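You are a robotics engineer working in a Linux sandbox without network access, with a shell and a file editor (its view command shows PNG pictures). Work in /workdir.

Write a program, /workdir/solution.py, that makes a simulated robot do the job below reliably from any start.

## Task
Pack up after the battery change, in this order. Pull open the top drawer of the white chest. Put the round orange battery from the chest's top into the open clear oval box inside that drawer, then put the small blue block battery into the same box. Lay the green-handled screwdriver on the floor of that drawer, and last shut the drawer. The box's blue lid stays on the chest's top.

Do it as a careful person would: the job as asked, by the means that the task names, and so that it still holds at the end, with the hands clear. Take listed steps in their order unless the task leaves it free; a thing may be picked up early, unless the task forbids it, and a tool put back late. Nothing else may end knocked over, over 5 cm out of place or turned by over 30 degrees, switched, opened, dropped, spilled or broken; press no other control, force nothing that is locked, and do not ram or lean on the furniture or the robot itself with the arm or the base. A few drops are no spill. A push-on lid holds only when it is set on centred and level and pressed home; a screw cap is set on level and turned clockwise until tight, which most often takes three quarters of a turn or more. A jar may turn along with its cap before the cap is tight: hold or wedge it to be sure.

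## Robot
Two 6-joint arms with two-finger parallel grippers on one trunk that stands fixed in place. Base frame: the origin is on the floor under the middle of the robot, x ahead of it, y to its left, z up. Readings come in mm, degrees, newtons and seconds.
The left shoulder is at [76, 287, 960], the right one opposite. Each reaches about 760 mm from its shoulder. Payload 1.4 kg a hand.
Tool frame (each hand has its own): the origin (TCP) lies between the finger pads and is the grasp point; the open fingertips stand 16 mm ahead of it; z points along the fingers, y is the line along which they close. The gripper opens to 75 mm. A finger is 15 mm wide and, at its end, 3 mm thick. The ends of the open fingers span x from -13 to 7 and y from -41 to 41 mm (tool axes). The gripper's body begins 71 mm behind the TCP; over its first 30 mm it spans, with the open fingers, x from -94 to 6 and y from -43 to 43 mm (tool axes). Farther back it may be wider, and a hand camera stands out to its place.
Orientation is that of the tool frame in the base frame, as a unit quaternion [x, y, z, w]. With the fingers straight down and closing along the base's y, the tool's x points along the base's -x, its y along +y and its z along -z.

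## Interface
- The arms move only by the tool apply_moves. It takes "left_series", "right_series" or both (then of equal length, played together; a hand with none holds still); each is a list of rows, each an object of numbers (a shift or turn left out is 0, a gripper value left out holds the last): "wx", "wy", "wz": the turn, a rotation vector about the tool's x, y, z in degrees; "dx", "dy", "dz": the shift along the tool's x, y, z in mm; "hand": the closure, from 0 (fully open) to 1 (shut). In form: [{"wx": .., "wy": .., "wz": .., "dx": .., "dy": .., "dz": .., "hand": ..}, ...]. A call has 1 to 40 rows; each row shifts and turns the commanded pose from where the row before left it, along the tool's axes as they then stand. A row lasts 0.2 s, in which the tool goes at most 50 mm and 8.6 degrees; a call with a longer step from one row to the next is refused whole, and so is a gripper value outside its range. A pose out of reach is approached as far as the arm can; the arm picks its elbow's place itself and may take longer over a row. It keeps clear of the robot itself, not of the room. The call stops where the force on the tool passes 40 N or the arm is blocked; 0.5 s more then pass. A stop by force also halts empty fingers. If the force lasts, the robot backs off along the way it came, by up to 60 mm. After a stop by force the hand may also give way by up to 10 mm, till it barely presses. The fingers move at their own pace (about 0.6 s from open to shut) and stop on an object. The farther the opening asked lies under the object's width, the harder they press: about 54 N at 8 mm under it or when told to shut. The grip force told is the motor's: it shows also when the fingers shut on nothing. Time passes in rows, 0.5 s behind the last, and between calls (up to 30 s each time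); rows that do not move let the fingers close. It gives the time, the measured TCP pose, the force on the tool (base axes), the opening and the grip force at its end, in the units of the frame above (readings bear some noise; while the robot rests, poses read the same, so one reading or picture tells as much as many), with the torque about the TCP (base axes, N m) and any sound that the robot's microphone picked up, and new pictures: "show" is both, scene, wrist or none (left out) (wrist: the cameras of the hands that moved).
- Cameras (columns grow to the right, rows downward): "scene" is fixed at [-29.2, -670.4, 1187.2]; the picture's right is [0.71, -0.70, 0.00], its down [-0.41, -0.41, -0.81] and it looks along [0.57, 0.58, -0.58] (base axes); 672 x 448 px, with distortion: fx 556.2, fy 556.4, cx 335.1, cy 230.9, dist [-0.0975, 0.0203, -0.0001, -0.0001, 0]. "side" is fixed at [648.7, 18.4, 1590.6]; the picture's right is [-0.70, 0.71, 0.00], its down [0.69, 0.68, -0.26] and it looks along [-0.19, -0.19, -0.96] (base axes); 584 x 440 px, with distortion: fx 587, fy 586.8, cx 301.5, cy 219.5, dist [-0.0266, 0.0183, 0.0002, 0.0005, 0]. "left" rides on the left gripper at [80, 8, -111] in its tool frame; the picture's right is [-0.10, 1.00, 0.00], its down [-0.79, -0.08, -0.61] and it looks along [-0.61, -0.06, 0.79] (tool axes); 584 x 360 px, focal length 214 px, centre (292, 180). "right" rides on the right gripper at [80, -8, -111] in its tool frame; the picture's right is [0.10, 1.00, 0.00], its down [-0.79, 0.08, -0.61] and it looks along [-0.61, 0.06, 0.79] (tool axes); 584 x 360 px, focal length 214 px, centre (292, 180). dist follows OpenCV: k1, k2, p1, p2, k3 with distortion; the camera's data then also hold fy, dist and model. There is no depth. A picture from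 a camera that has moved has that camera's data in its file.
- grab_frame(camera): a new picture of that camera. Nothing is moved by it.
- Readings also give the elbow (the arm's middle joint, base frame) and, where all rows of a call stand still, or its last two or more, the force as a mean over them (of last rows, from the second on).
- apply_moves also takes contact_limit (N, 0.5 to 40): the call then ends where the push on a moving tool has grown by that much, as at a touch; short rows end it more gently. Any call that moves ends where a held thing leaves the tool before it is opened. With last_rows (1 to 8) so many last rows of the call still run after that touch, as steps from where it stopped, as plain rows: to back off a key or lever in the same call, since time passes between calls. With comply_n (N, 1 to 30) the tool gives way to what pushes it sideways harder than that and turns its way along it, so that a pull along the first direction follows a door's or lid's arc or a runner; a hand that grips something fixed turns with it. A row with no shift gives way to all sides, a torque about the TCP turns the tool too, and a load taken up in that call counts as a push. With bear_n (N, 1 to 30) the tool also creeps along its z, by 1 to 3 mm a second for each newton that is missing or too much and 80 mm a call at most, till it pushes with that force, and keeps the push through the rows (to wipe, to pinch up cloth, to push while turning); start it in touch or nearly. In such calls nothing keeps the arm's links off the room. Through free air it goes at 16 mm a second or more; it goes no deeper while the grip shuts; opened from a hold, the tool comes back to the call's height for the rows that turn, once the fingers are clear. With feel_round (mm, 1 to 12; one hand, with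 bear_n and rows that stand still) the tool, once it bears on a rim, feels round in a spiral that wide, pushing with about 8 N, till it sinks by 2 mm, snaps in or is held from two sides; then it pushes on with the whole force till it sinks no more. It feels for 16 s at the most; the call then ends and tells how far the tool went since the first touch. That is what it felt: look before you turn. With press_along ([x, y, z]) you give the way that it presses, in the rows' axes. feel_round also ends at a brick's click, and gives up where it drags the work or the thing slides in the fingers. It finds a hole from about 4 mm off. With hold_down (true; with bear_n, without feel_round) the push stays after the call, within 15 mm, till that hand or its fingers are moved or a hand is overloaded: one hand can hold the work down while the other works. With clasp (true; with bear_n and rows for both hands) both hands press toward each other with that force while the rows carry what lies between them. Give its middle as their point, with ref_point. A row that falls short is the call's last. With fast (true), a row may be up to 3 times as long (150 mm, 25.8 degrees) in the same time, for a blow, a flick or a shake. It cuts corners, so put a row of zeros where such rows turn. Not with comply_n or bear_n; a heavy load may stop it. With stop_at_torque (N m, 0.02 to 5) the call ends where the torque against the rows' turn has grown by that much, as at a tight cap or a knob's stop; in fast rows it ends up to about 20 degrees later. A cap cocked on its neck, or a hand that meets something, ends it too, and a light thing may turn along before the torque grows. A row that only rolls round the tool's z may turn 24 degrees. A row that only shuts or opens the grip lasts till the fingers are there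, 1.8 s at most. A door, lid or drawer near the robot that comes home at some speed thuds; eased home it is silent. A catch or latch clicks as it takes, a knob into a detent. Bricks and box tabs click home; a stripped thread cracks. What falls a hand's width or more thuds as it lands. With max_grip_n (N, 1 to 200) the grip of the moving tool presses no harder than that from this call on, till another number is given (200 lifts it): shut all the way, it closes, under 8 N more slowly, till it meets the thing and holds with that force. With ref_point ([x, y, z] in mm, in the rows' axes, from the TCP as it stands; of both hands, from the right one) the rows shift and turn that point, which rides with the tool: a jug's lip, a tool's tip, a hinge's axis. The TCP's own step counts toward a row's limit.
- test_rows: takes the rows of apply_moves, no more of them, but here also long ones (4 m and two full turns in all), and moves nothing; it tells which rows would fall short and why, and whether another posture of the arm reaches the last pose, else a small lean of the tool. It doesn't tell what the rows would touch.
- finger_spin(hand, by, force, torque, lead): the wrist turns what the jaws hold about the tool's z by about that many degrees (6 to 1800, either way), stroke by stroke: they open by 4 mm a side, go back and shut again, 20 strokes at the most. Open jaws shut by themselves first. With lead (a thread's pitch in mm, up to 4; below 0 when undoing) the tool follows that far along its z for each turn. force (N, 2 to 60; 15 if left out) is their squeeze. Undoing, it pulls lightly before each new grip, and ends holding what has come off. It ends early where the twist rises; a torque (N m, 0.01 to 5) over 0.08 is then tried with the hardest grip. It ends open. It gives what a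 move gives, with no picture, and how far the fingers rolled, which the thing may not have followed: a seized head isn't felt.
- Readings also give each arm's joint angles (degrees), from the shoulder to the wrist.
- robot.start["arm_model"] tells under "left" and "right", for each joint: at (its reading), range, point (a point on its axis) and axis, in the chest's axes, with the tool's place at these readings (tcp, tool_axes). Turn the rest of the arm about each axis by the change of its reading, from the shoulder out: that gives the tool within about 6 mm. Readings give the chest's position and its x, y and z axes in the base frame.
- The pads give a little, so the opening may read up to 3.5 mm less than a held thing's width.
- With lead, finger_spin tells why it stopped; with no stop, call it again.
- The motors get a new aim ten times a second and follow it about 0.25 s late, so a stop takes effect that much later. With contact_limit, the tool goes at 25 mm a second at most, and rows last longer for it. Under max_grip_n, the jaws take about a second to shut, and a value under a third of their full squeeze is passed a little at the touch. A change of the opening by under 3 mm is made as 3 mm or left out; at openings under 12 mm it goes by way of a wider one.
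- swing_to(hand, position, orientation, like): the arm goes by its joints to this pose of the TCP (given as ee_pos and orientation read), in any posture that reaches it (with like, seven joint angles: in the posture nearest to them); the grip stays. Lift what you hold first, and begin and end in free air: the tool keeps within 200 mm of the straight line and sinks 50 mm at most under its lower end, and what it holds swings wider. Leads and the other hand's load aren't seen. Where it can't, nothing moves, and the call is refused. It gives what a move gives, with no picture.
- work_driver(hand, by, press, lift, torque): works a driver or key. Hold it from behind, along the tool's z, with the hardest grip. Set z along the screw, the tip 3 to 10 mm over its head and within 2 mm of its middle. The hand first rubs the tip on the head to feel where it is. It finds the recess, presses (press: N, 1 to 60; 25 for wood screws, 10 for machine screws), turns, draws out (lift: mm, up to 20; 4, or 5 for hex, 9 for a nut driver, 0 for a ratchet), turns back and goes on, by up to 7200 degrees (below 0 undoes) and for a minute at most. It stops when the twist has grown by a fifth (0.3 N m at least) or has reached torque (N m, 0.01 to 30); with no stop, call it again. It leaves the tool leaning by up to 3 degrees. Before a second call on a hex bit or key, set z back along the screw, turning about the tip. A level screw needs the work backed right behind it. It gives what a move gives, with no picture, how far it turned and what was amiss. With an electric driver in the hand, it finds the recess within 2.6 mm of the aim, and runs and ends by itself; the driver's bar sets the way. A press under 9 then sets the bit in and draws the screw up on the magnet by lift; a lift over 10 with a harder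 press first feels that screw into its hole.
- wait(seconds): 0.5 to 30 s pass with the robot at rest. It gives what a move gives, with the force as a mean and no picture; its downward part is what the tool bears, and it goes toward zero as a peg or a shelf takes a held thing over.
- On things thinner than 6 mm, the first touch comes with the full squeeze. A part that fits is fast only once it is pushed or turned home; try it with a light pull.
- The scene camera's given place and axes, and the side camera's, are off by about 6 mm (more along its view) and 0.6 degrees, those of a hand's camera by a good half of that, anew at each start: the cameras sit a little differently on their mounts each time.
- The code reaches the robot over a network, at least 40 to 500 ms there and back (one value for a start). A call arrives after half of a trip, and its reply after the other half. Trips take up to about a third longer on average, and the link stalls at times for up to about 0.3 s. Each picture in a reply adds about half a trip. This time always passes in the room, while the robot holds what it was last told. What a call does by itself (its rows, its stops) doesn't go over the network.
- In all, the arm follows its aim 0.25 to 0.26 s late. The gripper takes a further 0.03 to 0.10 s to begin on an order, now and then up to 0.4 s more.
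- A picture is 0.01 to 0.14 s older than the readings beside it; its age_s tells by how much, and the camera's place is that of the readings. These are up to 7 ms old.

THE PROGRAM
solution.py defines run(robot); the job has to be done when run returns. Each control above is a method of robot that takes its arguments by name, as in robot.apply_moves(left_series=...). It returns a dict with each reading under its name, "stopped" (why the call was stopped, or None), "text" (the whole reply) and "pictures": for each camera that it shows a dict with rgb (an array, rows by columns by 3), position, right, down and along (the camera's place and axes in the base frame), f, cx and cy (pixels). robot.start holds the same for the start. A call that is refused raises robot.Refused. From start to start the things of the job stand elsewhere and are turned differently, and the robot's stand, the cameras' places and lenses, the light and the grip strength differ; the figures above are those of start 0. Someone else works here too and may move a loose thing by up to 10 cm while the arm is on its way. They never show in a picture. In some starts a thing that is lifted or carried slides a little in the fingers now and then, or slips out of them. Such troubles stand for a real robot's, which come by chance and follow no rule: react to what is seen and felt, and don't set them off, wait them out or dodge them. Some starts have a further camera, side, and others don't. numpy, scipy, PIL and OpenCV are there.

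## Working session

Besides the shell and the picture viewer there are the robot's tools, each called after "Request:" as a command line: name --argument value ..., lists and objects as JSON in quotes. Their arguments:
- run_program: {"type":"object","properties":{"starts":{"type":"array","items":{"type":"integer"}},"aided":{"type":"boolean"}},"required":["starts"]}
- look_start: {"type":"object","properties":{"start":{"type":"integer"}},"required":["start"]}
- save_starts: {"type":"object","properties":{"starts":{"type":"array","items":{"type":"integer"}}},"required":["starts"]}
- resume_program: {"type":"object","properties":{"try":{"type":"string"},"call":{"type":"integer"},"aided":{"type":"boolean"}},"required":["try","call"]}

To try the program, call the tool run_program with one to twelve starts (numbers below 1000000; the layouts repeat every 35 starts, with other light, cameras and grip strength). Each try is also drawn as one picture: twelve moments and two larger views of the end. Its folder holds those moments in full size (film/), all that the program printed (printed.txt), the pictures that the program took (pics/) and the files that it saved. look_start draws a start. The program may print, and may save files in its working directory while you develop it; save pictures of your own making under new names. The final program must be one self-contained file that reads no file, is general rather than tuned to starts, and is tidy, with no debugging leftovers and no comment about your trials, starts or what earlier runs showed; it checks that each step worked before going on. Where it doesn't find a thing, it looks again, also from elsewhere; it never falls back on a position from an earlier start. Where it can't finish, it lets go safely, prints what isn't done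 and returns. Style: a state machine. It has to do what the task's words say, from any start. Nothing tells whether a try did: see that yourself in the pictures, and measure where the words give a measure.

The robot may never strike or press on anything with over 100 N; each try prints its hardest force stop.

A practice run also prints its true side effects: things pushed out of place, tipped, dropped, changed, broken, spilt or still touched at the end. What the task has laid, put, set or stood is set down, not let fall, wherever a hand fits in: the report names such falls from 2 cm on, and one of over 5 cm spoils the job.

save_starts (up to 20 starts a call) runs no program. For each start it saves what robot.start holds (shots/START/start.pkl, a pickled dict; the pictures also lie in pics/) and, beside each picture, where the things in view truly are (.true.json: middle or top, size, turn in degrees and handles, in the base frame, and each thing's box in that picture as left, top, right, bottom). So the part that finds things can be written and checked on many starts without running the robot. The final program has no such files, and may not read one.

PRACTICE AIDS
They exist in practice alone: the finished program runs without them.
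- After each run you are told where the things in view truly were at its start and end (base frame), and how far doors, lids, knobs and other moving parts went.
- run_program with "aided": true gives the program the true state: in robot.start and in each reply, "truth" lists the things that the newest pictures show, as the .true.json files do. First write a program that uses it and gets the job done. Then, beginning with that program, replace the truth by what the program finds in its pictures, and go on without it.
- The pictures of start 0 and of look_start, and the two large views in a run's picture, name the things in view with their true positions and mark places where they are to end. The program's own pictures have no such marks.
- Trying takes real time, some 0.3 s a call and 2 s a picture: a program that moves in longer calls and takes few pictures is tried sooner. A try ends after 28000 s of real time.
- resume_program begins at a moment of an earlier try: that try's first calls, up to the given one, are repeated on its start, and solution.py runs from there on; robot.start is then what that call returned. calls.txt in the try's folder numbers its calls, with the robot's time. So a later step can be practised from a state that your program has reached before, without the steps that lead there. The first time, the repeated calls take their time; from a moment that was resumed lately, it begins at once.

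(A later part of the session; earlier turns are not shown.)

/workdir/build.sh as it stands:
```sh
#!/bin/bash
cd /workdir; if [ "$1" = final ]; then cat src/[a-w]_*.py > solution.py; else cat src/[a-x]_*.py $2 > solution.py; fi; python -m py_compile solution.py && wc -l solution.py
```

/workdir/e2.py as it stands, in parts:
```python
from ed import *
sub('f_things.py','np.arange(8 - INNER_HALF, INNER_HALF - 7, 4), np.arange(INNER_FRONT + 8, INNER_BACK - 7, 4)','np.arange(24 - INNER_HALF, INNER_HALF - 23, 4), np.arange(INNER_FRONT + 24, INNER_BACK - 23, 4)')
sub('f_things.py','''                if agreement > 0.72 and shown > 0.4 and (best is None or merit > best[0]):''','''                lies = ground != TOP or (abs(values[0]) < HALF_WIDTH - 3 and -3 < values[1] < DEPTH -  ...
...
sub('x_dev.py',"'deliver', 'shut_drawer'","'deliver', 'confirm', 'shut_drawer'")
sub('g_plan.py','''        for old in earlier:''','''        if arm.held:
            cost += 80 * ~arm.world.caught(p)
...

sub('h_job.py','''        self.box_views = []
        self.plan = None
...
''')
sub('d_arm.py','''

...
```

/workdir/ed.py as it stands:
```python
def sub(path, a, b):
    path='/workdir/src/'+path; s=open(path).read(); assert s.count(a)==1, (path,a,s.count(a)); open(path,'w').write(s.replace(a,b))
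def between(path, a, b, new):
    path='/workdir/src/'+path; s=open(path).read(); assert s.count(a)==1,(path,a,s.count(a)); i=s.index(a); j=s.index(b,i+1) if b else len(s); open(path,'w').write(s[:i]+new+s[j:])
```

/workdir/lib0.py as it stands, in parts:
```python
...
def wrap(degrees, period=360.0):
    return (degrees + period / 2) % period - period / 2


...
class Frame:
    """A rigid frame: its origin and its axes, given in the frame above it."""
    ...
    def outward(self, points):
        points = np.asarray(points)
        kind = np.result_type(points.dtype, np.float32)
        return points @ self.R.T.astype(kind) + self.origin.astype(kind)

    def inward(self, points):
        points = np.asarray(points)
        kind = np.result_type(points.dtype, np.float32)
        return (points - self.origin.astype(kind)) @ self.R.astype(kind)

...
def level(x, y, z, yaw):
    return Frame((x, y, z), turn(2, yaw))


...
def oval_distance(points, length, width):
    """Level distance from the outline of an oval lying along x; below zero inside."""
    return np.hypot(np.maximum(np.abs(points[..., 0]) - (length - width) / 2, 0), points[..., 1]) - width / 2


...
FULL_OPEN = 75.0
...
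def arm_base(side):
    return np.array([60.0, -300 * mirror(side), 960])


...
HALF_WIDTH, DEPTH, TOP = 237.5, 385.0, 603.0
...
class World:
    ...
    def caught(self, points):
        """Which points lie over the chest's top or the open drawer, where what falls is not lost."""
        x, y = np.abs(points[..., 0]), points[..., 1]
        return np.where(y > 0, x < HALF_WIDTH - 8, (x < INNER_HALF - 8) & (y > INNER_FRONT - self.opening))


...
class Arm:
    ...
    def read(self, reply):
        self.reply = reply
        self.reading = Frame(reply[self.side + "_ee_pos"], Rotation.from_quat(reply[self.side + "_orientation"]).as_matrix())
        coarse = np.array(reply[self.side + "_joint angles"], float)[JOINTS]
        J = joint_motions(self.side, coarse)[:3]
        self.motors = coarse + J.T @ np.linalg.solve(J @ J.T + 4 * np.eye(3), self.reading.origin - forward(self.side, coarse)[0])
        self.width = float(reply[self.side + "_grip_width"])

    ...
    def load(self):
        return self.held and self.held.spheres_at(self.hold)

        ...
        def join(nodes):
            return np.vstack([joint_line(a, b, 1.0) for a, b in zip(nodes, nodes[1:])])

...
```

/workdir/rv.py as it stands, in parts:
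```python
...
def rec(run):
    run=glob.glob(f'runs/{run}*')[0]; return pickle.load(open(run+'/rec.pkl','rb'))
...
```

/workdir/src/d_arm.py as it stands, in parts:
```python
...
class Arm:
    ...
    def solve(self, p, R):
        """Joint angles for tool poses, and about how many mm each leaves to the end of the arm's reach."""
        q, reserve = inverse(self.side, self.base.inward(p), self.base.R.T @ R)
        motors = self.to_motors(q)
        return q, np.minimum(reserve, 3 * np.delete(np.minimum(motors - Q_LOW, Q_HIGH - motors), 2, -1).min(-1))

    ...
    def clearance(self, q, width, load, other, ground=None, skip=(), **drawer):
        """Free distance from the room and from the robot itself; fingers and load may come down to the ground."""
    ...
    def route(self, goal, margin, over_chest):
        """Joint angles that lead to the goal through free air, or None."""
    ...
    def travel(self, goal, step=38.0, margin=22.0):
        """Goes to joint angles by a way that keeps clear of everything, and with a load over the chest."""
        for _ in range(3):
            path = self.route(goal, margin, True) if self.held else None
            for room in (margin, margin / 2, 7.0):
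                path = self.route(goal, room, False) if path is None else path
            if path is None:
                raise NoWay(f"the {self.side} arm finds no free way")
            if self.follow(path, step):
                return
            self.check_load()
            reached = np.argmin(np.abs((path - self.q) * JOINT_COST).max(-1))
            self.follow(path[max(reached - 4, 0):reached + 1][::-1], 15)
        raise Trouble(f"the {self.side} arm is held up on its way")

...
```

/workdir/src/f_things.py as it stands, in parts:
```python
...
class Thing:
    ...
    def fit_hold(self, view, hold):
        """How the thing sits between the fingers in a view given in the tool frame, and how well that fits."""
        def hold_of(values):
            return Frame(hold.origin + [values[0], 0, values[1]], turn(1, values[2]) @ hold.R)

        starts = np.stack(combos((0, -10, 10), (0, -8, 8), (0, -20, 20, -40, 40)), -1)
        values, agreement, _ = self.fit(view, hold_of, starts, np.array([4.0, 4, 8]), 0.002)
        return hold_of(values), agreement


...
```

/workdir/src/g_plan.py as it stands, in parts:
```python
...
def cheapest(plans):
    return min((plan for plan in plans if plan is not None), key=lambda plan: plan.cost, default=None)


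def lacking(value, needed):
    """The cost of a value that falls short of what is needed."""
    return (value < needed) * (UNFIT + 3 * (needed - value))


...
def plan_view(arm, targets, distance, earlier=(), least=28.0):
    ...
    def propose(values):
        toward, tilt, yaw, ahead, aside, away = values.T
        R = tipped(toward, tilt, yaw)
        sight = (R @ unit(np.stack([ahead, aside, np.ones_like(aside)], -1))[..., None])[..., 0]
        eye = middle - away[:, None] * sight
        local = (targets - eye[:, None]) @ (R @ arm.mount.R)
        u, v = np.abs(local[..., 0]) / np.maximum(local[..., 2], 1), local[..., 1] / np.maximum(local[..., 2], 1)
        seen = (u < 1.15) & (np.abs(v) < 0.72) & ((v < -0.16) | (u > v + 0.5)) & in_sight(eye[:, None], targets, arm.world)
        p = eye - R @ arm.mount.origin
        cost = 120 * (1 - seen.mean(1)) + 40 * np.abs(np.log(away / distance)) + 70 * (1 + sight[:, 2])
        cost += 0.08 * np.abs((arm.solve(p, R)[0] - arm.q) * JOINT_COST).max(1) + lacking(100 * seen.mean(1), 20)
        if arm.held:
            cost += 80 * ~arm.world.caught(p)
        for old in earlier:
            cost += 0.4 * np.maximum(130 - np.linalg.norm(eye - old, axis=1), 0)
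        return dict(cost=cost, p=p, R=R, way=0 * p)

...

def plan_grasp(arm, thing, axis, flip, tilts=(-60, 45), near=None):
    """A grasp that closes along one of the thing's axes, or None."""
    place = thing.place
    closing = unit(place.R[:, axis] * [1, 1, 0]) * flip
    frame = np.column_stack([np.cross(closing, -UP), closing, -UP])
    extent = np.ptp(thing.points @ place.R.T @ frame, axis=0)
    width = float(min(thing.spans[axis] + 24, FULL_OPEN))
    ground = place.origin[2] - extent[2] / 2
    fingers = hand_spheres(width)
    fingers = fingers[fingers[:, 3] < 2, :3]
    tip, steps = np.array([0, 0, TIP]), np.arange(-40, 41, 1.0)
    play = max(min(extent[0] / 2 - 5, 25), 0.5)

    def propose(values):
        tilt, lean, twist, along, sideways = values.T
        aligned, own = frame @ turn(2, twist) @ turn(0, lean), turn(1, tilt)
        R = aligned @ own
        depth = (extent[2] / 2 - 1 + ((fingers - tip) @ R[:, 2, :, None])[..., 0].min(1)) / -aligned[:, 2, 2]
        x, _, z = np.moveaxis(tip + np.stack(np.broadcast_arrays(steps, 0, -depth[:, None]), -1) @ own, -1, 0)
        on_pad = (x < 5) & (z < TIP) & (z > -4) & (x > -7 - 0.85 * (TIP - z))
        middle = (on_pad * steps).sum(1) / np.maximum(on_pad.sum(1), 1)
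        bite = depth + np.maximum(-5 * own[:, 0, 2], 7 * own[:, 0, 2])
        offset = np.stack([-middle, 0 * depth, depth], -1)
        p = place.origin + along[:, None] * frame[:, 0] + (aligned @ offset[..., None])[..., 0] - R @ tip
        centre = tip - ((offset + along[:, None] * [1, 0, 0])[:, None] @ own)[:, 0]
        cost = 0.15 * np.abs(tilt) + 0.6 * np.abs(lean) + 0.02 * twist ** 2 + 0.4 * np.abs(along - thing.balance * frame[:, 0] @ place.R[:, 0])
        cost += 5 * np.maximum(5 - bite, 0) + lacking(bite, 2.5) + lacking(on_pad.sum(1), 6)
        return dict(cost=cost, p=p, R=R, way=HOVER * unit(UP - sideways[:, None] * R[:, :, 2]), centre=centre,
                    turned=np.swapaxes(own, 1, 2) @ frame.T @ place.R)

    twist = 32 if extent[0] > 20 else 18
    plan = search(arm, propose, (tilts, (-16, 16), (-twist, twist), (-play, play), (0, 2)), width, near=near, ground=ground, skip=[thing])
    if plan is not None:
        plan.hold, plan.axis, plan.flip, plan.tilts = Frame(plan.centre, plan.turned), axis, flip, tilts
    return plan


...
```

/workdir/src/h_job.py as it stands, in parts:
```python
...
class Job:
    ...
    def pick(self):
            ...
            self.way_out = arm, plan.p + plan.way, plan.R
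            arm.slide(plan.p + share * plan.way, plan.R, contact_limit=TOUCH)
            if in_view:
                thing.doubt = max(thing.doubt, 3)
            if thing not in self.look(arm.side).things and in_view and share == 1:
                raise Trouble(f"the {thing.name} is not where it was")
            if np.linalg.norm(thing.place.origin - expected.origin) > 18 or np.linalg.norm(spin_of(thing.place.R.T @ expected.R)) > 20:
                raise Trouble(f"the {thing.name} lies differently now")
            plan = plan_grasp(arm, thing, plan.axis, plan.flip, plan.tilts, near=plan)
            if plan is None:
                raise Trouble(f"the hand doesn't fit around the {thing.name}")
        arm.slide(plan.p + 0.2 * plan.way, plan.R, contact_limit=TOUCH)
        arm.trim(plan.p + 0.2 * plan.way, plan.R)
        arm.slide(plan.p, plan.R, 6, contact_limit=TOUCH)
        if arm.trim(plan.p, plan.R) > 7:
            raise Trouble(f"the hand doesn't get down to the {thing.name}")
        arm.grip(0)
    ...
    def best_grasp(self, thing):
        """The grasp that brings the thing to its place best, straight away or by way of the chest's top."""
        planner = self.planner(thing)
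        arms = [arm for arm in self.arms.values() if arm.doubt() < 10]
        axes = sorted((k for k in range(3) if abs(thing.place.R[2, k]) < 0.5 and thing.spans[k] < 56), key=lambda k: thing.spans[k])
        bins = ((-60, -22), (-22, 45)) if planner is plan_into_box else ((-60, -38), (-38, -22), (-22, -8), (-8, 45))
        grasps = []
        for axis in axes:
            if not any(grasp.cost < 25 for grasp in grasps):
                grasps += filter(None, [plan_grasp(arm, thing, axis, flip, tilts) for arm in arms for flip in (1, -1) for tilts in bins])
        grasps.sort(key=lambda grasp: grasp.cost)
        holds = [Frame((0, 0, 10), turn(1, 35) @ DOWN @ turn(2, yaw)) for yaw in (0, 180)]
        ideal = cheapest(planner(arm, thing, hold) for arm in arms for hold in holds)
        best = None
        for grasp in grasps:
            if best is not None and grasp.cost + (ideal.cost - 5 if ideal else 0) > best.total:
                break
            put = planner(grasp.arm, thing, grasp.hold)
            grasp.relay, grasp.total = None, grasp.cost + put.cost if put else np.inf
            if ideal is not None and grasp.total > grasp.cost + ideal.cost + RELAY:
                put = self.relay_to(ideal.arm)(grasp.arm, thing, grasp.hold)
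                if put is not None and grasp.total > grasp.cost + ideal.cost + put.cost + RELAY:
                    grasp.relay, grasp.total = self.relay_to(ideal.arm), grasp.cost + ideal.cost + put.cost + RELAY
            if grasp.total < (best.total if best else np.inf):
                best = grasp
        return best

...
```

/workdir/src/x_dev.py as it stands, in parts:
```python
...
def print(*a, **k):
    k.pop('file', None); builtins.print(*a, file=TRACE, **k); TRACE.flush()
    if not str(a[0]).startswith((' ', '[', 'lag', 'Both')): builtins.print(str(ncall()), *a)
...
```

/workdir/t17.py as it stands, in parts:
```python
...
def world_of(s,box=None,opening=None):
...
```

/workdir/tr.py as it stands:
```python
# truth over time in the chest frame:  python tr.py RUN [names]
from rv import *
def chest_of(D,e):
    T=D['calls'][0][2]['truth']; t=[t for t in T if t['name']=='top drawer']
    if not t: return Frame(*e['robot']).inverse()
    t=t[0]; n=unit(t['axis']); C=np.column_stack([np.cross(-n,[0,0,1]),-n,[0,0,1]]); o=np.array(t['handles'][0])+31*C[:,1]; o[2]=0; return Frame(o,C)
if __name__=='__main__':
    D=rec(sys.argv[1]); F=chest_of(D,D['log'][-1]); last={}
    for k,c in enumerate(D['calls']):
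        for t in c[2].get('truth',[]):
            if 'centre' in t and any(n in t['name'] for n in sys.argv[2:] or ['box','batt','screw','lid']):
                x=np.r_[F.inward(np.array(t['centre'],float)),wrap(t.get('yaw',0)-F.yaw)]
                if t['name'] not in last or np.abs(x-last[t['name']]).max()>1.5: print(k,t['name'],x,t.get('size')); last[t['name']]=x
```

```bash
cd /workdir && export OMP_NUM_THREADS=1 OPENBLAS_NUM_THREADS=1 && cat > e3.py <<'E'
from ed import *
sub('g_plan.py','''def plan_grasp(arm, thing, axis, flip, tilts=(-60, 45), near=None):
    """A grasp that closes along one of the thing's axes, or None."""
    place = thing.place
''','''def plan_grasp(arm, thing, style, near=None):
    """A grasp that closes along one of the thing's axes, or None. Shutting askew, the fingers turn the thing."""
    axis, flip, tilts, askew = style
    place = thing.place
''')
sub('g_plan.py','width = float(min(thing.spans[axis] + 24, FULL_OPEN))','width = float(min(thing.spans[axis] + (56 if askew else 24), FULL_OPEN))')
sub('g_plan.py','twist = 32 if extent[0] > 20 else 18','twist = 58 if askew else 30 if extent[0] > 20 else 18')
sub('g_plan.py','plan.hold, plan.axis, plan.flip, plan.tilts = Frame(plan.centre, plan.turned), axis, flip, tilts','plan.hold, plan.axis, plan.style = Frame(plan.centre, plan.turned), axis, style')
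sub('h_job.py','plan_grasp(arm, thing, plan.axis, plan.flip, plan.tilts, near=plan)','plan_grasp(arm, thing, plan.style, near=plan)')
sub('h_job.py','''        bins = ((-60, -22), (-22, 45)) if planner is plan_into_box else ((-60, -38), (-38, -22), (-22, -8), (-8, 45))
        grasps = []
        for axis in axes:
            if not any(grasp.cost < 25 for grasp in grasps):
                grasps += filter(None, [plan_grasp(arm, thing, axis, flip, tilts) for arm in arms for flip in (1, -1) for tilts in bins])
''','''        bins = ((-76, -22), (-22, 45)) if planner is plan_into_box else ((-76, -38), (-38, -22), (-22, -8), (-8, 45))
        grasps = []
        for axis, askew in [(axis, False) for axis in axes] + [(axes[0], True)]:
            if not any(grasp.cost < 25 for grasp in grasps):
                styles = [(axis, flip, tilts, askew) for flip in (1, -1) for tilts in bins]
                grasps += filter(None, [plan_grasp(arm, thing, style) for arm in arms for style in styles])
''')
sub('d_arm.py','''            path = self.route(goal, margin, True) if self.held else None
            for room in (margin, margin / 2, 7.0):
                path = self.route(goal, room, False) if path is None else path
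            if path is None:
''','''            ways = (self.route(goal, room, over) for over in [True] * bool(self.held) + [False] for room in (margin, 15.0, 7.0)[:3 - over])
            path = next((way for way in ways if way is not None), None)
            if path is None:
''')
sub('g_plan.py','cost += 80 * ~arm.world.caught(p)','cost += 80 * ~arm.world.caught(p) + np.maximum(p[:, 2] - TOP - 90, 0)')
sub('f_things.py','''starts, np.array([4.0, 4, 8]), 0.002)''','''starts, np.array([4.0, 4, 8]), 0.004)''')
E
python e3.py; cat > t24.py <<'E'
from t17 import *
for s in (2,3,6,7,12,13,18,20,22,26,29,31,0,8,11,14,15,17,19,24,25)[int(sys.argv[1])::2]:
    W,A,E=world_of(s); th=W.things['cell']; print('==',s,th.place.origin,round(th.place.yaw),[round(np.linalg.norm((a.base.outward(arm_base(a.side))-th.place.origin)[:2])) for a in A.values()])
    for ax,ask in ((1,False),(0,False),(1,True)):
        g=cheapest(plan_grasp(a,th,(ax,f,(-76,0),ask)) for f in (1,-1) for a in A.values())
        if g:
            q,res=g.arm.solve(g.p,g.R); r,o=g.arm.clearance(q[None],g.width,None,g.arm.other.rest,ground=TOP,skip=[th])
            print('  ',ax,ask,g.arm.side,round(g.cost),g.values,'reserve %.1f room %.1f'%(res,r[0]),'elbow %.0f'%q[2])
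            if g.cost<25: break
E
python t24.py 0 > o0.txt & python t24.py 1 > o1.txt; wait; cat o0.txt o1.txt
```

```text
== 2 [-107.6   56.4  610.1] 88 [692, 745]
   1 False left 17 [-67.3  -3.5  -9.6   7.6   1. ] reserve 12.1 room 29.0 elbow 39
== 6 [-73.5  80.5 610.1] 90 [731, 690]
   1 True right 67 [-68.8  -2.4 -46.4  14.5   1.1] reserve 9.5 room 18.7 elbow 36
== 12 [-128.2   42.5  610.1] 10 [667, 713]
   0 False left 8 [-53.5   0.1  -0.3  -0.2   2. ] reserve 12.2 room 29.0 elbow 39
== 18 [-112.1   66.7  610.1] 66 [715, 675]
   1 False left 64 [-70.   -6.  -30.   15.5   1.8] reserve 1.6 room 29.0 elbow 23
   0 False right 15 [-59.8  -0.3  16.5  -0.1   0.2] reserve 12.1 room 12.2 elbow 39
== 22 [-128.9  123.7  610.1] -48 [727, 693]
   1 False right 55 [-50.6  -7.9 -12.4  15.5   0.1] reserve 1.6 room 9.1 elbow 23
   1 True right 55 [-51.7  -3.1 -15.5  15.5   0.4] reserve 1.9 room 6.0 elbow 24
== 29 [-122.2  104.3  610.1] 165 [754, 699]
   1 False right 65 [-52.3   9.8  -3.9  15.4   0.3] reserve 2.0 room 4.7 elbow 24
   1 True right 83 [-71.1  -4.4  38.   15.    1.4] reserve 5.5 room 5.0 elbow 30
== 0 [-30.7  32.2 610.1] -4 [663, 586]
   1 False right 4 [-27.2   0.1   1.4   0.1   1.8] reserve 13.0 room 29.0 elbow 39
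== 11 [-98.3 147.2 610.1] 129 [681, 608]
   1 False right 5 [-35.3  -0.1  -0.2   0.1   1.5] reserve 12.8 room 29.0 elbow 39
== 15 [ 42.6  51.1 610.1] 111 [624, 507]
   1 False right 11 [-10.   -0.3 -10.7 -15.5   0.6] reserve 12.3 room 12.0 elbow 39
== 19 [  2.9 140.6 610.1] 82 [773, 650]
   1 False right 37 [-51.3  -7.3 -26.7  11.8   2. ] reserve 12.1 room 12.2 elbow 39
   0 False right 8 [-48.   -0.    4.2   0.4   0.4] reserve 13.3 room 14.7 elbow 40
== 25 [ 92.9 158.4 610.1] -66 [735, 599]
   1 False right 6 [-35.8   0.2   0.6  -0.1   0.8] reserve 13.4 room 29.0 elbow 40
== 3 [-28.2 122.2 610.1] -63 [761, 668]
   1 False right 17 [-61.6  -3.9   1.9  14.1   0.9] reserve 12.8 room 12.2 elbow 39
== 7 [-94.6  37.7 610.1] -41 [697, 694]
   1 False right 16 [-66.2  -0.5  -7.2  11.3   0.5] reserve 12.0 room 29.0 elbow 39
== 13 [-131.7   94.3  610.1] -138 [700, 685]
   0 False left 32 [-69.7   2.   15.1   2.    0.1] reserve 5.0 room 22.6 elbow 30
   1 True left 86 [-67.4  -2.2 -50.2   8.6   0. ] reserve 1.7 room 29.0 elbow 23
== 20 [-62.   79.9 610.1] 102 [728, 679]
   1 False right 31 [-66.5  -3.5 -28.3   6.1   0.7] reserve 12.0 room 22.5 elbow 39
   1 True right 31 [-68.9  -2.1 -28.2   8.8   1.2] reserve 12.2 room 24.1 elbow 39
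== 26 [-147.6   49.8  610.1] 26 [663, 686]
   1 False right 57 [-49.7  10.4  22.2  13.9   1.5] reserve 3.8 room 12.0 elbow 28
   0 False left 8 [-49.7  -0.1   2.5  -0.    1. ] reserve 12.0 room 29.0 elbow 39
== 31 [-115.1   80.4  610.1] -146 [729, 683]
   0 False right 19 [-68.1  -2.2  -9.1   2.    0.5] reserve 10.1 room 12.2 elbow 36
== 8 [-62.9  32.1 610.1] -160 [651, 695]
   0 False left 7 [-45.1  -0.    0.2   0.4   0.3] reserve 12.0 room 29.0 elbow 39
== 14 [-89.   30.6 610.1] -41 [642, 672]
   1 False left 7 [-48.2  -0.2   0.9   0.1   1.6] reserve 12.9 room 29.0 elbow 39
== 17 [-30.7 158.8 610.1] 46 [640, 578]
   1 False right 8 [-44.8   0.    8.3   0.1   1.2] reserve 12.9 room 15.7 elbow 39
== 24 [-36.  152.2 610.1] -109 [776, 606]
   1 False right 17 [-48.1  -4.5 -18.7  -0.1   0.7] reserve 12.1 room 15.6 elbow 39
```

```bash
cd /workdir && export OMP_NUM_THREADS=1 OPENBLAS_NUM_THREADS=1 && cat > e4.py <<'E'
from ed import *
sub('g_plan.py','play = max(min(extent[0] / 2 - 5, 25), 0.5)','play = min(extent[0] / 2 + 4, 25) if extent[0] > 20 else 3')
sub('g_plan.py','''        cost += 5 * np.maximum(5 - bite, 0) + lacking(bite, 2.5) + lacking(on_pad.sum(1), 6)
''','''        overlap = np.minimum(extent[0] / 2 - np.abs(along) + on_pad.sum(1) / 2, on_pad.sum(1))
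        cost += 5 * np.maximum(5 - bite, 0) + lacking(bite, 2.5) + 3 * np.maximum(14 - overlap, 0) + lacking(overlap, 6)
''')
E
python e4.py; sed -i 's/for s in (2,3,6.*)\[int/for s in (22,29,6,13,0,31)[int/' t24.py; python t24.py 0 > o0.txt & python t24.py 1 > o1.txt; wait; cat o0.txt o1.txt; ./build.sh
```

```text
== 22 [-128.9  123.7  610.1] -48 [727, 693]
   1 False right 68 [-51.9  -2.6 -13.8  16.8   1.9] reserve 1.6 room 4.6 elbow 23
   1 True right 69 [-50.6  -2.  -20.2  17.8   0.9] reserve 1.7 room 8.4 elbow 23
== 6 [-73.5  80.5 610.1] 90 [731, 690]
   1 True right 67 [-69.2  -2.  -46.7  14.    1.8] reserve 9.0 room 17.3 elbow 35
== 0 [-30.7  32.2 610.1] -4 [663, 586]
   1 False right 4 [-27.7   0.   -1.4   0.5   1.2] reserve 13.9 room 29.0 elbow 40
== 29 [-122.2  104.3  610.1] 165 [754, 699]
   1 True right 89 [-70.9  -1.9  38.1  18.1   1.1] reserve 3.8 room 4.4 elbow 28
== 13 [-131.7   94.3  610.1] -138 [700, 685]
   0 False left 33 [-72.1   1.8  16.5   2.    0.3] reserve 4.5 room 21.4 elbow 29
   1 True left 85 [-70.3  -2.4 -48.1  11.3   1.5] reserve 1.7 room 29.0 elbow 23
== 31 [-115.1   80.4  610.1] -146 [729, 683]
   0 False right 20 [-71.7  -1.8 -10.1   2.2   1.6] reserve 10.3 room 11.8 elbow 37
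2067 solution.py
```

Request:
run_program --starts '[6,22,29,13,18,20,31,3]' --aided true

```text
start 6: the program ran to its end; ended at 385 s after 194 calls; force stops 1, the hardest at 40 N; side effects: none; picture: runs/016_start6/film.png
truly, at the start (base frame, mm): top drawer middle [698.0, -144.0, 464.0], slid to 0.0 (shut 0.0, open 300.0); zinc-carbon battery middle [706.0, -52.0, 610.0], turned -45.0 degrees; block battery middle [563.0, -144.0, 612.0], turned -45.0 degrees; cross-head screwdriver middle [592.0, -307.0, 612.0], turned -84.0 degrees
truly, at the end (base frame, mm): top drawer middle [698.0, -144.0, 464.0], slid to -0.0 (shut 0.0, open 300.0)
truly, parts that move: top drawer slides from 0 (shut) to 300 (open) mm: 0 at the start, 0 to 290.5 on the way, -0 at the end; drawer lock turns from 0 (shut) to 90 (open) degrees: -0 at the start, -0 to -0 on the way, -0 at the end; middle drawer slides from 0 (shut) to 300 (open) mm: 0 at the start, 0 to 0 on the way, 0 at the end; bottom drawer slides from 0 (shut) to 300 (open) mm: 0 at the start, 0 to 0 on the way, 0 at the end; locking bar slides from 0 (shut) to 4 (open) mm: -0 at the start, -0 to -0 on the way, -0 at the end
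89 deliver: the clear box has been moved

start 22: the program ran to its end; ended at 319 s after 157 calls; force stops 0; side effects: none; picture: runs/016_start22/film.png
truly, at the start (base frame, mm): top drawer middle [628.0, -144.0, 464.0], slid to 0.0 (shut 0.0, open 300.0); zinc-carbon battery middle [698.0, -40.0, 610.0], turned 177.0 degrees; block battery middle [492.0, -144.0, 612.0], turned -45.0 degrees; cross-head screwdriver middle [589.0, -241.0, 612.0], turned -18.0 degrees; drawer lock middle [678.0, 75.0, 561.0], turned to -0.0 degrees (shut 0.0, open 90.0)
truly, at the end (base frame, mm): top drawer middle [628.0, -144.0, 464.0], slid to 0.1 (shut 0.0, open 300.0)
truly, parts that move: top drawer slides from 0 (shut) to 300 (open) mm: 0 at the start, 0 to 295 on the way, 0.1 at the end; drawer lock turns from 0 (shut) to 90 (open) degrees: -0 at the start, -0 to -0 on the way, -0 at the end; middle drawer slides from 0 (shut) to 300 (open) mm: 0 at the start, 0 to 0 on the way, 0 at the end; bottom drawer slides from 0 (shut) to 300 (open) mm: 0 at the start, 0 to 0 on the way, 0 at the end; locking bar slides from 0 (shut) to 4 (open) mm: -0 at the start, -0 to -0 on the way, -0 at the end

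start 29: the program ran to its end; ended at 365 s after 172 calls; force stops 0; side effects: none; picture: runs/016_start29/film.png
truly, at the start (base frame, mm): top drawer middle [663.0, -179.0, 464.0], slid to 0.0 (shut 0.0, open 300.0); zinc-carbon battery middle [723.0, -64.0, 610.0], turned 30.0 degrees; block battery middle [527.0, -180.0, 612.0], turned -45.0 degrees; cross-head screwdriver middle [637.0, -301.0, 612.0], turned 59.0 degrees
truly, at the end (base frame, mm): top drawer middle [663.0, -179.0, 464.0], slid to 0.3 (shut 0.0, open 300.0)
truly, parts that move: top drawer slides from 0 (shut) to 300 (open) mm: 0 at the start, 0 to 292.7 on the way, 0.3 at the end; drawer lock turns from 0 (shut) to 90 (open) degrees: -0 at the start, -0 to -0 on the way, -0 at the end; middle drawer slides from 0 (shut) to 300 (open) mm: 0 at the start, 0 to 0 on the way, 0 at the end; bottom drawer slides from 0 (shut) to 300 (open) mm: 0 at the start, 0 to 0 on the way, 0 at the end; locking bar slides from 0 (shut) to 4 (open) mm: -0 at the start, -0 to -0 on the way, -0 at the end

start 13: the program ran to its end; ended at 448 s after 201 calls; force stops 0; side effects: none; picture: runs/016_start13/film.png
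truly, at the start (base frame, mm): top drawer middle [628.0, -144.0, 464.0], slid to 0.0 (shut 0.0, open 300.0); zinc-carbon battery middle [684.0, -13.0, 610.0], turned 87.0 degrees; block battery middle [492.0, -144.0, 612.0], turned -45.0 degrees; cross-head screwdriver middle [566.0, -285.0, 612.0], turned 56.0 degrees; drawer lock middle [678.0, 75.0, 561.0], turned to -0.0 degrees (shut 0.0, open 90.0)
truly, at the end (base frame, mm): top drawer middle [628.0, -144.0, 464.0], slid to 0.2 (shut 0.0, open 300.0)
truly, parts that move: top drawer slides from 0 (shut) to 300 (open) mm: 0 at the start, 0 to 291.6 on the way, 0.2 at the end; drawer lock turns from 0 (shut) to 90 (open) degrees: -0 at the start, -0 to -0 on the way, -0 at the end; middle drawer slides from 0 (shut) to 300 (open) mm: 0 at the start, 0 to 0 on the way, 0 at the end; bottom drawer slides from 0 (shut) to 300 (open) mm: 0 at the start, 0 to 0 on the way, 0 at the end; locking bar slides from 0 (shut) to 4 (open) mm: -0 at the start, -0 to -0 on the way, -0 at the end

start 18: the program ran to its end; ended at 537 s after 228 calls; force stops 0; side effects: none; picture: runs/016_start18/film.png
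truly, at the start (base frame, mm): top drawer middle [663.0, -179.0, 464.0], slid to 0.0 (shut 0.0, open 300.0); zinc-carbon battery middle [687.0, -51.0, 610.0], turned -69.0 degrees; block battery middle [527.0, -180.0, 612.0], turned -45.0 degrees; cross-head screwdriver middle [583.0, -247.0, 612.0], turned 25.0 degrees
truly, at the end (base frame, mm): top drawer middle [663.0, -179.0, 464.0], slid to 0.3 (shut 0.0, open 300.0)
truly, parts that move: top drawer slides from 0 (shut) to 300 (open) mm: 0 at the start, 0 to 294 on the way, 0.3 at the end; drawer lock turns from 0 (shut) to 90 (open) degrees: -0 at the start, -0 to -0 on the way, -0 at the end; middle drawer slides from 0 (shut) to 300 (open) mm: 0 at the start, 0 to 0 on the way, 0 at the end; bottom drawer slides from 0 (shut) to 300 (open) mm: 0 at the start, 0 to 0 on the way, 0 at the end; locking bar slides from 0 (shut) to 4 (open) mm: -0 at the start, -0 to -0 on the way, -0 at the end
51 find_the_box: the clear box doesn't show in the drawer
67 find_the_box: the clear box doesn't show in the drawer
83 find_the_box: the clear box doesn't show in the drawer
99 find_the_box: the clear box doesn't show in the drawer

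start 20: the program ran to its end; ended at 408 s after 186 calls; force stops 0; side effects: none; picture: runs/016_start20/film.png
truly, at the start (base frame, mm): top drawer middle [698.0, -144.0, 464.0], slid to 0.0 (shut 0.0, open 300.0); zinc-carbon battery middle [698.0, -59.0, 610.0], turned -33.0 degrees; block battery middle [563.0, -144.0, 612.0], turned -45.0 degrees; cross-head screwdriver middle [596.0, -214.0, 612.0], turned 70.0 degrees
truly, at the end (base frame, mm): top drawer middle [698.0, -144.0, 464.0], slid to 0.0 (shut 0.0, open 300.0)
truly, parts that move: top drawer slides from 0 (shut) to 300 (open) mm: 0 at the start, 0 to 293.5 on the way, 0 at the end; drawer lock turns from 0 (shut) to 90 (open) degrees: -0 at the start, -0 to -0 on the way, -0 at the end; middle drawer slides from 0 (shut) to 300 (open) mm: 0 at the start, 0 to 0 on the way, 0 at the end; bottom drawer slides from 0 (shut) to 300 (open) mm: 0 at the start, 0 to 0 on the way, 0 at the end; locking bar slides from 0 (shut) to 4 (open) mm: -0 at the start, -0 to -0 on the way, -0 at the end

start 31: the program ran to its end; ended at 341 s after 167 calls; force stops 0; side effects: none; picture: runs/016_start31/film.png
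truly, at the start (base frame, mm): top drawer middle [663.0, -179.0, 464.0], slid to 0.0 (shut 0.0, open 300.0); zinc-carbon battery middle [698.0, -50.0, 610.0], turned 79.0 degrees; block battery middle [527.0, -180.0, 612.0], turned -45.0 degrees; cross-head screwdriver middle [619.0, -369.0, 612.0], turned 2.0 degrees
truly, at the end (base frame, mm): top drawer middle [663.0, -179.0, 464.0], slid to 0.5 (shut 0.0, open 300.0)
truly, parts that move: top drawer slides from 0 (shut) to 300 (open) mm: 0 at the start, 0 to 291.6 on the way, 0.5 at the end; middle drawer slides from 0 (shut) to 300 (open) mm: 0 at the start, 0 to 0 on the way, 0 at the end; bottom drawer slides from 0 (shut) to 300 (open) mm: 0 at the start, 0 to 0 on the way, 0 at the end; drawer lock turns from 0 (shut) to 90 (open) degrees: -0 at the start, -0 to -0 on the way, -0 at the end; locking bar slides from 0 (shut) to 4 (open) mm: -0 at the start, -0 to -0 on the way, -0 at the end

start 3: the program ran to its end; ended at 376 s after 201 calls; force stops 0; side effects: none; picture: runs/016_start3/film.png
truly, at the start (base frame, mm): top drawer middle [698.0, -144.0, 464.0], slid to 0.0 (shut 0.0, open 300.0); zinc-carbon battery middle [696.0, -109.0, 610.0], turned 162.0 degrees; block battery middle [563.0, -144.0, 612.0], turned -45.0 degrees; cross-head screwdriver middle [651.0, -349.0, 612.0], turned -66.0 degrees
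truly, at the end (base frame, mm): top drawer middle [698.0, -144.0, 464.0], slid to 0.0 (shut 0.0, open 300.0); oval box middle [798.0, -153.0, 474.0], turned -171.0 degrees
truly, parts that move: top drawer slides from 0 (shut) to 300 (open) mm: 0 at the start, 0 to 292.9 on the way, 0 at the end; drawer lock turns from 0 (shut) to 90 (open) degrees: -0 at the start, -0 to -0 on the way, -0 at the end; middle drawer slides from 0 (shut) to 300 (open) mm: 0 at the start, 0 to 0 on the way, 0 at the end; bottom drawer slides from 0 (shut) to 300 (open) mm: 0 at the start, 0 to 0 on the way, 0 at the end; locking bar slides from 0 (shut) to 4 (open) mm: -0 at the start, -0 to -0 on the way, -0 at the end
```

```bash
cd /workdir && export OMP_NUM_THREADS=1 OPENBLAS_NUM_THREADS=1 && cat > audit.py <<'E'
# python audit.py 016   -> one block per run
from tr import *
import re
def audit(run):
    D=pickle.load(open(run+'/rec.pkl','rb')); F=chest_of(D,D['log'][-1]); T=open(run+'/trace.txt').read()
    first={};last={};op=0;out=[]
    for k,c in enumerate(D['calls']):
        tr={t['name']:t for t in c[2].get('truth',[])}
        if 'top drawer' in tr: op=31-F.inward(np.array(tr['top drawer']['handles'][0],float))[1]-62
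        for n,t in tr.items():
            if 'centre' in t and n!='top drawer':
                x=np.r_[F.inward(np.array(t['centre'],float)),wrap(t.get('yaw',0)-F.yaw)]
                if x[2]<560:
                    if 'top drawer' not in tr: continue
                    x[1]+=op
                first.setdefault(n,x); last[n]=x
    for n in last:
        if 'oval' in n or 'lid' in n or 'stub' in n or 'flat' in n:
            d=np.linalg.norm((last[n]-first[n])[:3]); a=wrap(last[n][3]-first[n][3])
            if 'oval' in n: out.append(f'box{first[n][[0,1,3]].round().astype(int).tolist()}')
            if d>3 or abs(a)>2: out.append(f'{n[:8]} moved {d:.0f}/{a:.0f}')
    if 'oval box' in last:
        B=level(*last['oval box'])
        for n in ('zinc-carbon battery','block battery','cross-head screwdriver'):
            x=last.get(n); out.append(n[:5]+(' ?' if x is None else f' z{x[2]:.0f} '+('in' if oval_distance(B.inward(x[:3]),179,96)<0 else 'out')))
    falls=re.findall(r'plan_(?:into_box|lay) (\w)\w+ cost.* fall (\d+)',T); out.append('falls '+','.join(a+b for a,b in falls))
    tr=[np.linalg.norm(np.array(m.split(),float)) for m in re.findall(r'trim \d+ \[(.*?)\]',T)]; out.append(f'trim max {max(tr):.1f} n>3 {sum(t>3 for t in tr)}')
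    out.append(f"unsure {T.count('UNSURE')} noroute {T.count('no route')} stops {T.count('!!')} relay {T.count(chr(39)+'relay')} cpu {re.findall(r'cpu ([0-9]+)',T)[-1]}")
    print(run[5:],'DONE' if 'Both batt' in T else 'FAIL','; '.join(out))
    for l in T.split('\n'):
        if '!!' in l: print('     ',l.strip()[:150].split(' t: ')[0])
for a in sys.argv[1:]:
    for run in sorted(glob.glob(f'runs/{a}*')): audit(run)
E
python audit.py 015 016; grep -h " box " runs/016_start18/trace.txt; python tr.py 016_start6 box zinc | sed -n 1,30p
```

```text
015_start12 DONE box[30, 175, -104]; oval box moved 5/4; zinc- z435 in; block z437 in; cross z434 out; falls l17,r37,r0; trim max 9.7 n>3 3; unsure 0 noroute 3 stops 3 relay 0 cpu 85
      !! 107 apply_moves stopped in row 7 (right hand): the held thing left the tool; the commanded pose is now the measured one
      !! 176 apply_moves None
      !! 195 apply_moves None
015_start2 DONE box[9, 110, 173]; zinc- z435 in; block z437 in; cross z434 out; falls l25,r47,r1; trim max 2.9 n>3 0; unsure 0 noroute 3 stops 0 relay 0 cpu 68
015_start6 FAIL box[-96, 268, -74]; zinc- z610 out; block z612 out; cross z612 out; falls ; trim max 1.1 n>3 0; unsure 0 noroute 2 stops 0 relay 0 cpu 48
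015_start7 DONE box[-93, 153, 68]; oval box moved 6/2; zinc- z435 in; block z437 in; cross z434 out; falls r91,r95,r0; trim max 2.3 n>3 0; unsure 0 noroute 8 stops 2 relay 0 cpu 90
      !! 22 apply_moves None
      !! 29 apply_moves None
016_start13 DONE box[40, 221, 99]; zinc- z435 in; block z437 in; cross z434 out; falls l32,r36,r0,l0; trim max 3.9 n>3 1; unsure 0 noroute 4 stops 0 relay 1 cpu 103
016_start18 DONE box[-1, 157, 99]; zinc- z435 in; block z437 in; cross z434 out; falls r41,r29,r0; trim max 2.6 n>3 0; unsure 0 noroute 2 stops 0 relay 0 cpu 82
016_start20 DONE box[-59, 262, 37]; zinc- z435 in; block z437 in; cross z434 out; falls r80,r87,r6; trim max 3.0 n>3 0; unsure 0 noroute 3 stops 0 relay 0 cpu 70
016_start22 DONE box[-77, 190, -153]; zinc- z435 in; block z441 in; cross z434 out; falls l23,r56,r0; trim max 3.1 n>3 1; unsure 0 noroute 5 stops 0 relay 0 cpu 77
016_start29 DONE box[-112, 172, 102]; zinc- z435 in; block z437 in; cross z434 out; falls r72,r80,r1; trim max 3.4 n>3 1; unsure 0 noroute 4 stops 0 relay 0 cpu 71
016_start3 DONE box[-69, 219, -36]; zinc- z435 in; block z441 in; cross z434 out; falls r72,r75,r0; trim max 2.1 n>3 0; unsure 0 noroute 3 stops 2 relay 0 cpu 69
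      !! 23 apply_moves None
      !! 30 apply_moves None
016_start31 DONE box[-88, 134, 10]; zinc- z435 in; block z441 in; cross z434 out; falls r65,r59,r0; trim max 3.9 n>3 1; unsure 0 noroute 3 stops 0 relay 0 cpu 63
016_start6 DONE box[-96, 268, -74]; oval box moved 10/1; zinc- z435 in; block z452 in; cross z434 out; falls r95,r72,r0; trim max 3.9 n>3 1; unsure 0 noroute 3 stops 1 relay 0 cpu 73
      !! 187 apply_moves stopped in row 2 (right hand): the force on the tool passed its limit at 40 N (the readings are from after the stop); the commanded
   box [   1.6 -138.2  425. ] 97.8 score 66 rival 51
   box [   1.4 -138.1  425. ] 98.0 score 97 rival 78
find_the_box: the clear box doesn't show in the drawer
   box [   4.  -137.6  425. ] 94.8 score 55 rival 51
   box [   1.7 -137.   425. ] 97.6 score 77 rival 74
find_the_box: the clear box doesn't show in the drawer
   box [   1.1 -137.6  425. ] 99.9 score 63 rival 48
   box [   1.1 -137.3  425. ] 100.0 score 97 rival 74
find_the_box: the clear box doesn't show in the drawer
   box [   2.2 -138.   425. ] 97.4 score 58 rival 53
   box [   2.4 -137.9  425. ] 98.7 score 91 rival 77
find_the_box: the clear box doesn't show in the drawer
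   box [   1.4 -137.8  425. ] 98.0 score 69 rival 48
   box [  -2.5 -139.1  425. ] 99.5 score 19 rival 10
   box [  -2.1 -139.3  425. ] 99.3 score 11 rival 10
0 zinc-carbon battery [-73.5  85.  610.   90. ] [50.0, 14.0, 14.0]
16 blue box lid [-101.1  259.6  608.     0. ] [186.0, 103.0, 11.0]
29 oval box [-96.2 -22.5 474.  -74. ] [179.0, 96.0, 98.0]
55 zinc-carbon battery [-94.   87.1 610.  139. ] [50.0, 14.0, 14.0]
56 zinc-carbon battery [-66.5  60.9 638.  140. ] [50.0, 14.0, 14.0]
59 zinc-carbon battery [-83.4 -60.7 549.  129. ] [50.0, 14.0, 14.0]
62 zinc-carbon battery [-84.1 -64.2 548.  130. ] [50.0, 14.0, 14.0]
63 zinc-carbon battery [-89.8 -64.2 535.  130. ] [50.0, 14.0, 14.0]
64 zinc-carbon battery [-89.8 -64.2 532.  130. ] [50.0, 14.0, 14.0]
65 zinc-carbon battery [-90.5 -62.1 521.  129. ] [50.0, 14.0, 14.0]
66 zinc-carbon battery [-106.1  -19.7  435.    74. ] [50.0, 14.0, 14.0]
66 oval box [-93.3 -33.8 474.  -73. ] [179.0, 96.0, 98.0]
67 zinc-carbon battery [-115.3  -17.6  435.    74. ] [50.0, 14.0, 14.0]
170 zinc-carbon battery [-114.6  270.2  435.    74. ] [50.0, 14.0, 14.0]
170 oval box [-93.3 253.3 474.  -73. ] [179.0, 96.0, 98.0]
172 zinc-carbon battery [-114.6  274.5  435.    74. ] [50.0, 14.0, 14.0]
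172 oval box [-93.3 257.5 474.  -73. ] [179.0, 96.0, 98.0]
```

```bash
cd /workdir && export OMP_NUM_THREADS=1 OPENBLAS_NUM_THREADS=1 && sed -n '/deliver screw/,$p' runs/015_start12/trace.txt | cut -c1-200; echo; sed -n '/shut_drawer/,$p' runs/016_start6/trace.txt | cut -c1-200; sed -n '/open_drawer/,/find_the/p' runs/016_start3/trace.txt | cut -c1-160 | grep -v "look"
python - <<'E'
import pickle
for r,ks in (('015_start12',(176,195)),('016_start3',(23,30))):
    D=pickle.load(open(f'/workdir/runs/{r}/rec.pkl','rb'))
    for k in ks: print(k,[l for l in D['calls'][k][2]['text'].split('\n') if 'reach' in l or 'joint angles' in l])
E
```

```text
[158] deliver screwdriver cpu 77
   look 159 right sure 0.74 open 291.1 doubt 1.9
   hold [ 9.   0.  15.7] -> [ 9.1  0.  15.9] turn 11.0 agree 0.95
   look 162 right sure 0.74 open 291.1 doubt 2.1 orange [  59.1 -130.8  431.9] 70 ±1.9; blue b [ 59.2 -82.2 433.7] -3 ±1.7;
   hold [ 9.1  0.  15.9] -> [ 9.3  0.  15.1] turn 1.6 agree 0.96
    plan_lay right cost 19 [ 137.8 -105.4 -103.3   -0.2    1. ] p [ 135.4 -115.1  448.6] fall 0
   trim 168 [ 1.4 -0.8 -0.6] at [ 134.5 -118.   571.6]
   trim 170 [ 0.6 -0.3 -0.8] at [ 135.1 -116.2  497.8]
   trim 175 [-7.9  0.9  5.6] at [ 135.4 -115.1  448.6]
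   !! 176 apply_moves None t: 362.8 left_ee_pos: [194.7, 296.7, 1137.5] left_orientation: [-0.016, 0.922, -0.014, 0.386] left_wrist_force: [-0.6, -0.7, 0.4] left_mean force: [-0.14, 0.03, 0.04] left_t
   grip 176 30 -> 30.2 tool [ 125.3 -113.7  456.1]
[177] confirm screwdriver cpu 78
   look 178 right sure 0.69 open 291.1 doubt 2.0 screwd [ 153.1 -107.3  433.8] -94 ±1.6;
[178] shut_drawer  cpu 78
   stroke left (19, np.float64(0.0), [0.0, 0.57, -0.82], np.float64(0.0))
   stroke right None
   grip 180 30 -> 30.4 tool [  51.4 -476.4 1140.2]
   no route left [ -0.8 -45.9  99.8  80.3  89.2  -1.1] [-10.4  89.3 124.6 -54.8  61.6  40. ] (22.0, False)
   look 182 left sure 0.78 open 291.2 doubt 2.8
   trim 183 [-0.   0.6  0.3] at [   1.  -340.2  514.9]
   look 184 left sure 0.70 open 291.1 doubt 2.6
   trim 185 [-0.1  1.3 -0.1] at [   1.  -324.1  492. ]
   grip 186 0 -> 9.9 tool [   1.2 -323.2  491. ]
   grip 189 30 -> 29.6 tool [ -1.3 -25.5 493.9]
   look 191 left sure 0.79 open 1.1 doubt 2.1
   look 192 scene sure 0.92 open 1.1 
   look 193 side sure 0.77 open 1.1 
[193] finish  cpu 85
   !! 195 apply_moves None t: 410.6 left_ee_pos: [202.3, 296.4, 1132.6] left_orientation: [-0.024, 0.92, -0.016, 0.391] left_wrist_force: [0.3, 1.1, 2.9] left_torque: [-0.03, -0.03, -0.03] left_grip_w
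Both batteries are in the box, the screwdriver is in the drawer, and the drawer is shut.
lag [0.09, 0.73, 0.06, 0.11, 0.18, 0.21] [0.04, 0.64, 0.33, 0.56, 0.22, 0.3] cpu 85.529769139

[157] shut_drawer  cpu 61
   stroke left (86, np.float64(25.0), [0.17, 0.75, -0.63], np.float64(0.0))
   stroke right None
   grip 159 30 -> 30.2 tool [  46.9 -529.9 1137.5]
   no route left [ -2.2 -46.  100.6  79.7  88.4  -1.4] [   8.   102.9  124.1  -84.9   53.8 -106.7] (22.0, False)
   look 162 left sure 0.65 open 288.6 doubt 2.5
   trim 166 [-0.3  0.4  0.3] at [  21.1 -340.3  509.7]
   look 167 left sure 0.64 open 288.6 doubt 2.3
   trim 168 [-0.5  1.5  1.1] at [  26.  -319.1  492. ]
   grip 169 0 -> 10.9 tool [  26.3 -319.6  491.1]
   grip 172 30 -> 30.2 tool [ 26.3 -31.6 489.8]
   look 174 left sure 0.78 open 4.3 doubt 2.3
   look 175 scene sure 0.76 open 3.7 
   look 176 side sure 0.75 open 3.5 
[176] shut_drawer  cpu 72
   stroke left (66, np.float64(25.0), [0.17, 0.7, -0.7], np.float64(0.0))
   stroke right (47, np.float64(0.0), [-0.77, 0.27, -0.58], np.float64(0.0))
   grip 178 30 -> 30.2 tool [ 469.2 -109.2 1137.6]
   look 180 right sure 0.88 open 3.4 doubt 2.0
   trim 181 [ 1.   0.4 -0.6] at [ 22.4 -44.  508.3]
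   look 182 right sure 0.87 open 3.2 doubt 1.8
   trim 184 [ 0.1  0.5 -0.5] at [  1.  -36.2 492. ]
   grip 185 0 -> 9.0 tool [  0.7 -32.9 492.9]
   !! 187 apply_moves stopped in row 2 (right hand): the force on the tool passed its limit at 40 N (the readings are from after the stop); the commanded pose is now the measured one t: 373.1 left_ee_
   urge 187 [0, np.float64(8.935040107393405), 0] False tool [  1.  -31.8 492.7] F [-4.  -2.   3.1]
   grip 189 30 -> 30.0 tool [  0.7 -33.  492.7]
   look 191 right sure 0.82 open 0.4 doubt 1.7
   look 192 scene sure 0.68 open 0.4 
   look 193 side sure 0.66 open 0.4 
[193] finish  cpu 73
Both batteries are in the box, the screwdriver is in the drawer, and the drawer is shut.
lag [0.1, 0.43, 0.2, 0.11, 0.32, 0.14] [0.04, 0.5, 0.3, 0.34, 0.39, 0.26] cpu 73.010919967
[13] open_drawer orange battery cpu 4
   stroke left None
   stroke right (204, np.float64(25.0), [-0.64, 0.26, -0.72], np.float64(256.53845858174043))
   grip 14 30 -> 30.2 tool [ 143.1 -217.8 1043.8]
   trim 18 [-0.3 -0.1 -0.1] at [ 44.  -38.  512.2]
   trim 21 [-0.5 -0.   0.3] at [ 26.  -30.8 492. ]
   grip 22 0 -> 12.5 tool [ 25.  -31.1 492.2]
   !! 23 apply_moves None t: 46.4 left_ee_pos: [183.3, 304.0, 1125.1] left_orientation: [0.023, 0.934, 0.015, 0.357] left_wrist_force: [1.0, 2.3, 0.5] left_torq
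   grip 25 30 -> 29.9 tool [  21.8 -257.6  495.8]
[29] open_drawer orange battery cpu 5
   stroke left (19, np.float64(0.0), [0.0, 0.57, -0.82], np.float64(296.0))
   stroke right (217, np.float64(25.0), [-0.64, 0.26, -0.72], np.float64(241.91949541072685))
   !! 30 apply_moves None t: 58.2 left_ee_pos: [183.2, 304.0, 1124.9] left_orientation: [0.023, 0.934, 0.015, 0.357] left_wrist_force: [0.7, 0.7, 0.9] left_torq
   grip 33 30 -> 30.2 tool [  45.8 -541.4 1137.8]
   no route left [ -0.4 -46.2 101.1  79.6  89.9   0.1] [  9.9  87.5 106.7 -43.6  70.6  60. ] (22.0, False)
   trim 39 [ 1.1 -0.   0. ] at [   1.  -273.3  514.9]
   trim 41 [-1.1  0.5  0.2] at [   1.  -257.5  492. ]
   grip 42 0 -> 10.1 tool [  -0.4 -258.5  490.5]
   urge 44 [0, np.float64(-4.944361673519779), 0] True tool [  -0.5 -329.9  490.5] F [ 2.3 -4.4 -0.3]
   grip 46 30 -> 29.9 tool [  -1.4 -328.6  490.1]
[50] find_the_box orange battery cpu 12
176 ['left_joint angles: [-0.8, -45.7, 0.0, 99.6, 80.5, 88.7, 1.7]', 'right_joint angles: [49.8, 108.8, 0.0, 40.9, 24.0, 93.8, -73.4]', 'right hand out of reach, approached as far as the arm can: row 1 (row 1: the arm is stretched; short by 0.0 mm and 4.0 degrees)']
195 ['left_joint angles: [-0.6, -45.9, 0.0, 101.7, 78.1, 89.1, 2.8]', 'right_joint angles: [-55.3, -47.5, 0.0, 102.1, 87.4, 51.2, -42.3]', 'right hand out of reach, approached as far as the arm can: row 2 (row 2: joint 4 at its end (1 is at the shoulder); short by 8.0 mm and 1.0 degrees)']
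23 ['left_joint angles: [0.5, -46.0, 0.0, 100.9, 83.3, 91.1, -2.7]', 'right_joint angles: [59.4, 102.6, 0.0, 54.4, -16.9, 112.9, -0.7]', "right hand out of reach, approached as far as the arm can: row 20 (row 20: the arm would meet the robot's body; short by 5.0 mm and 0.0 degrees)"]
30 ['left_joint angles: [0.5, -46.0, 0.0, 100.9, 83.3, 91.1, -2.7]', 'right_joint angles: [-46.0, -51.4, 0.0, 107.2, 87.6, 61.5, -31.1]', 'right hand out of reach, approached as far as the arm can: row 30 (row 30: joint 4 at its end (1 is at the shoulder); short by 17.0 mm and 1.0 degrees)']
```

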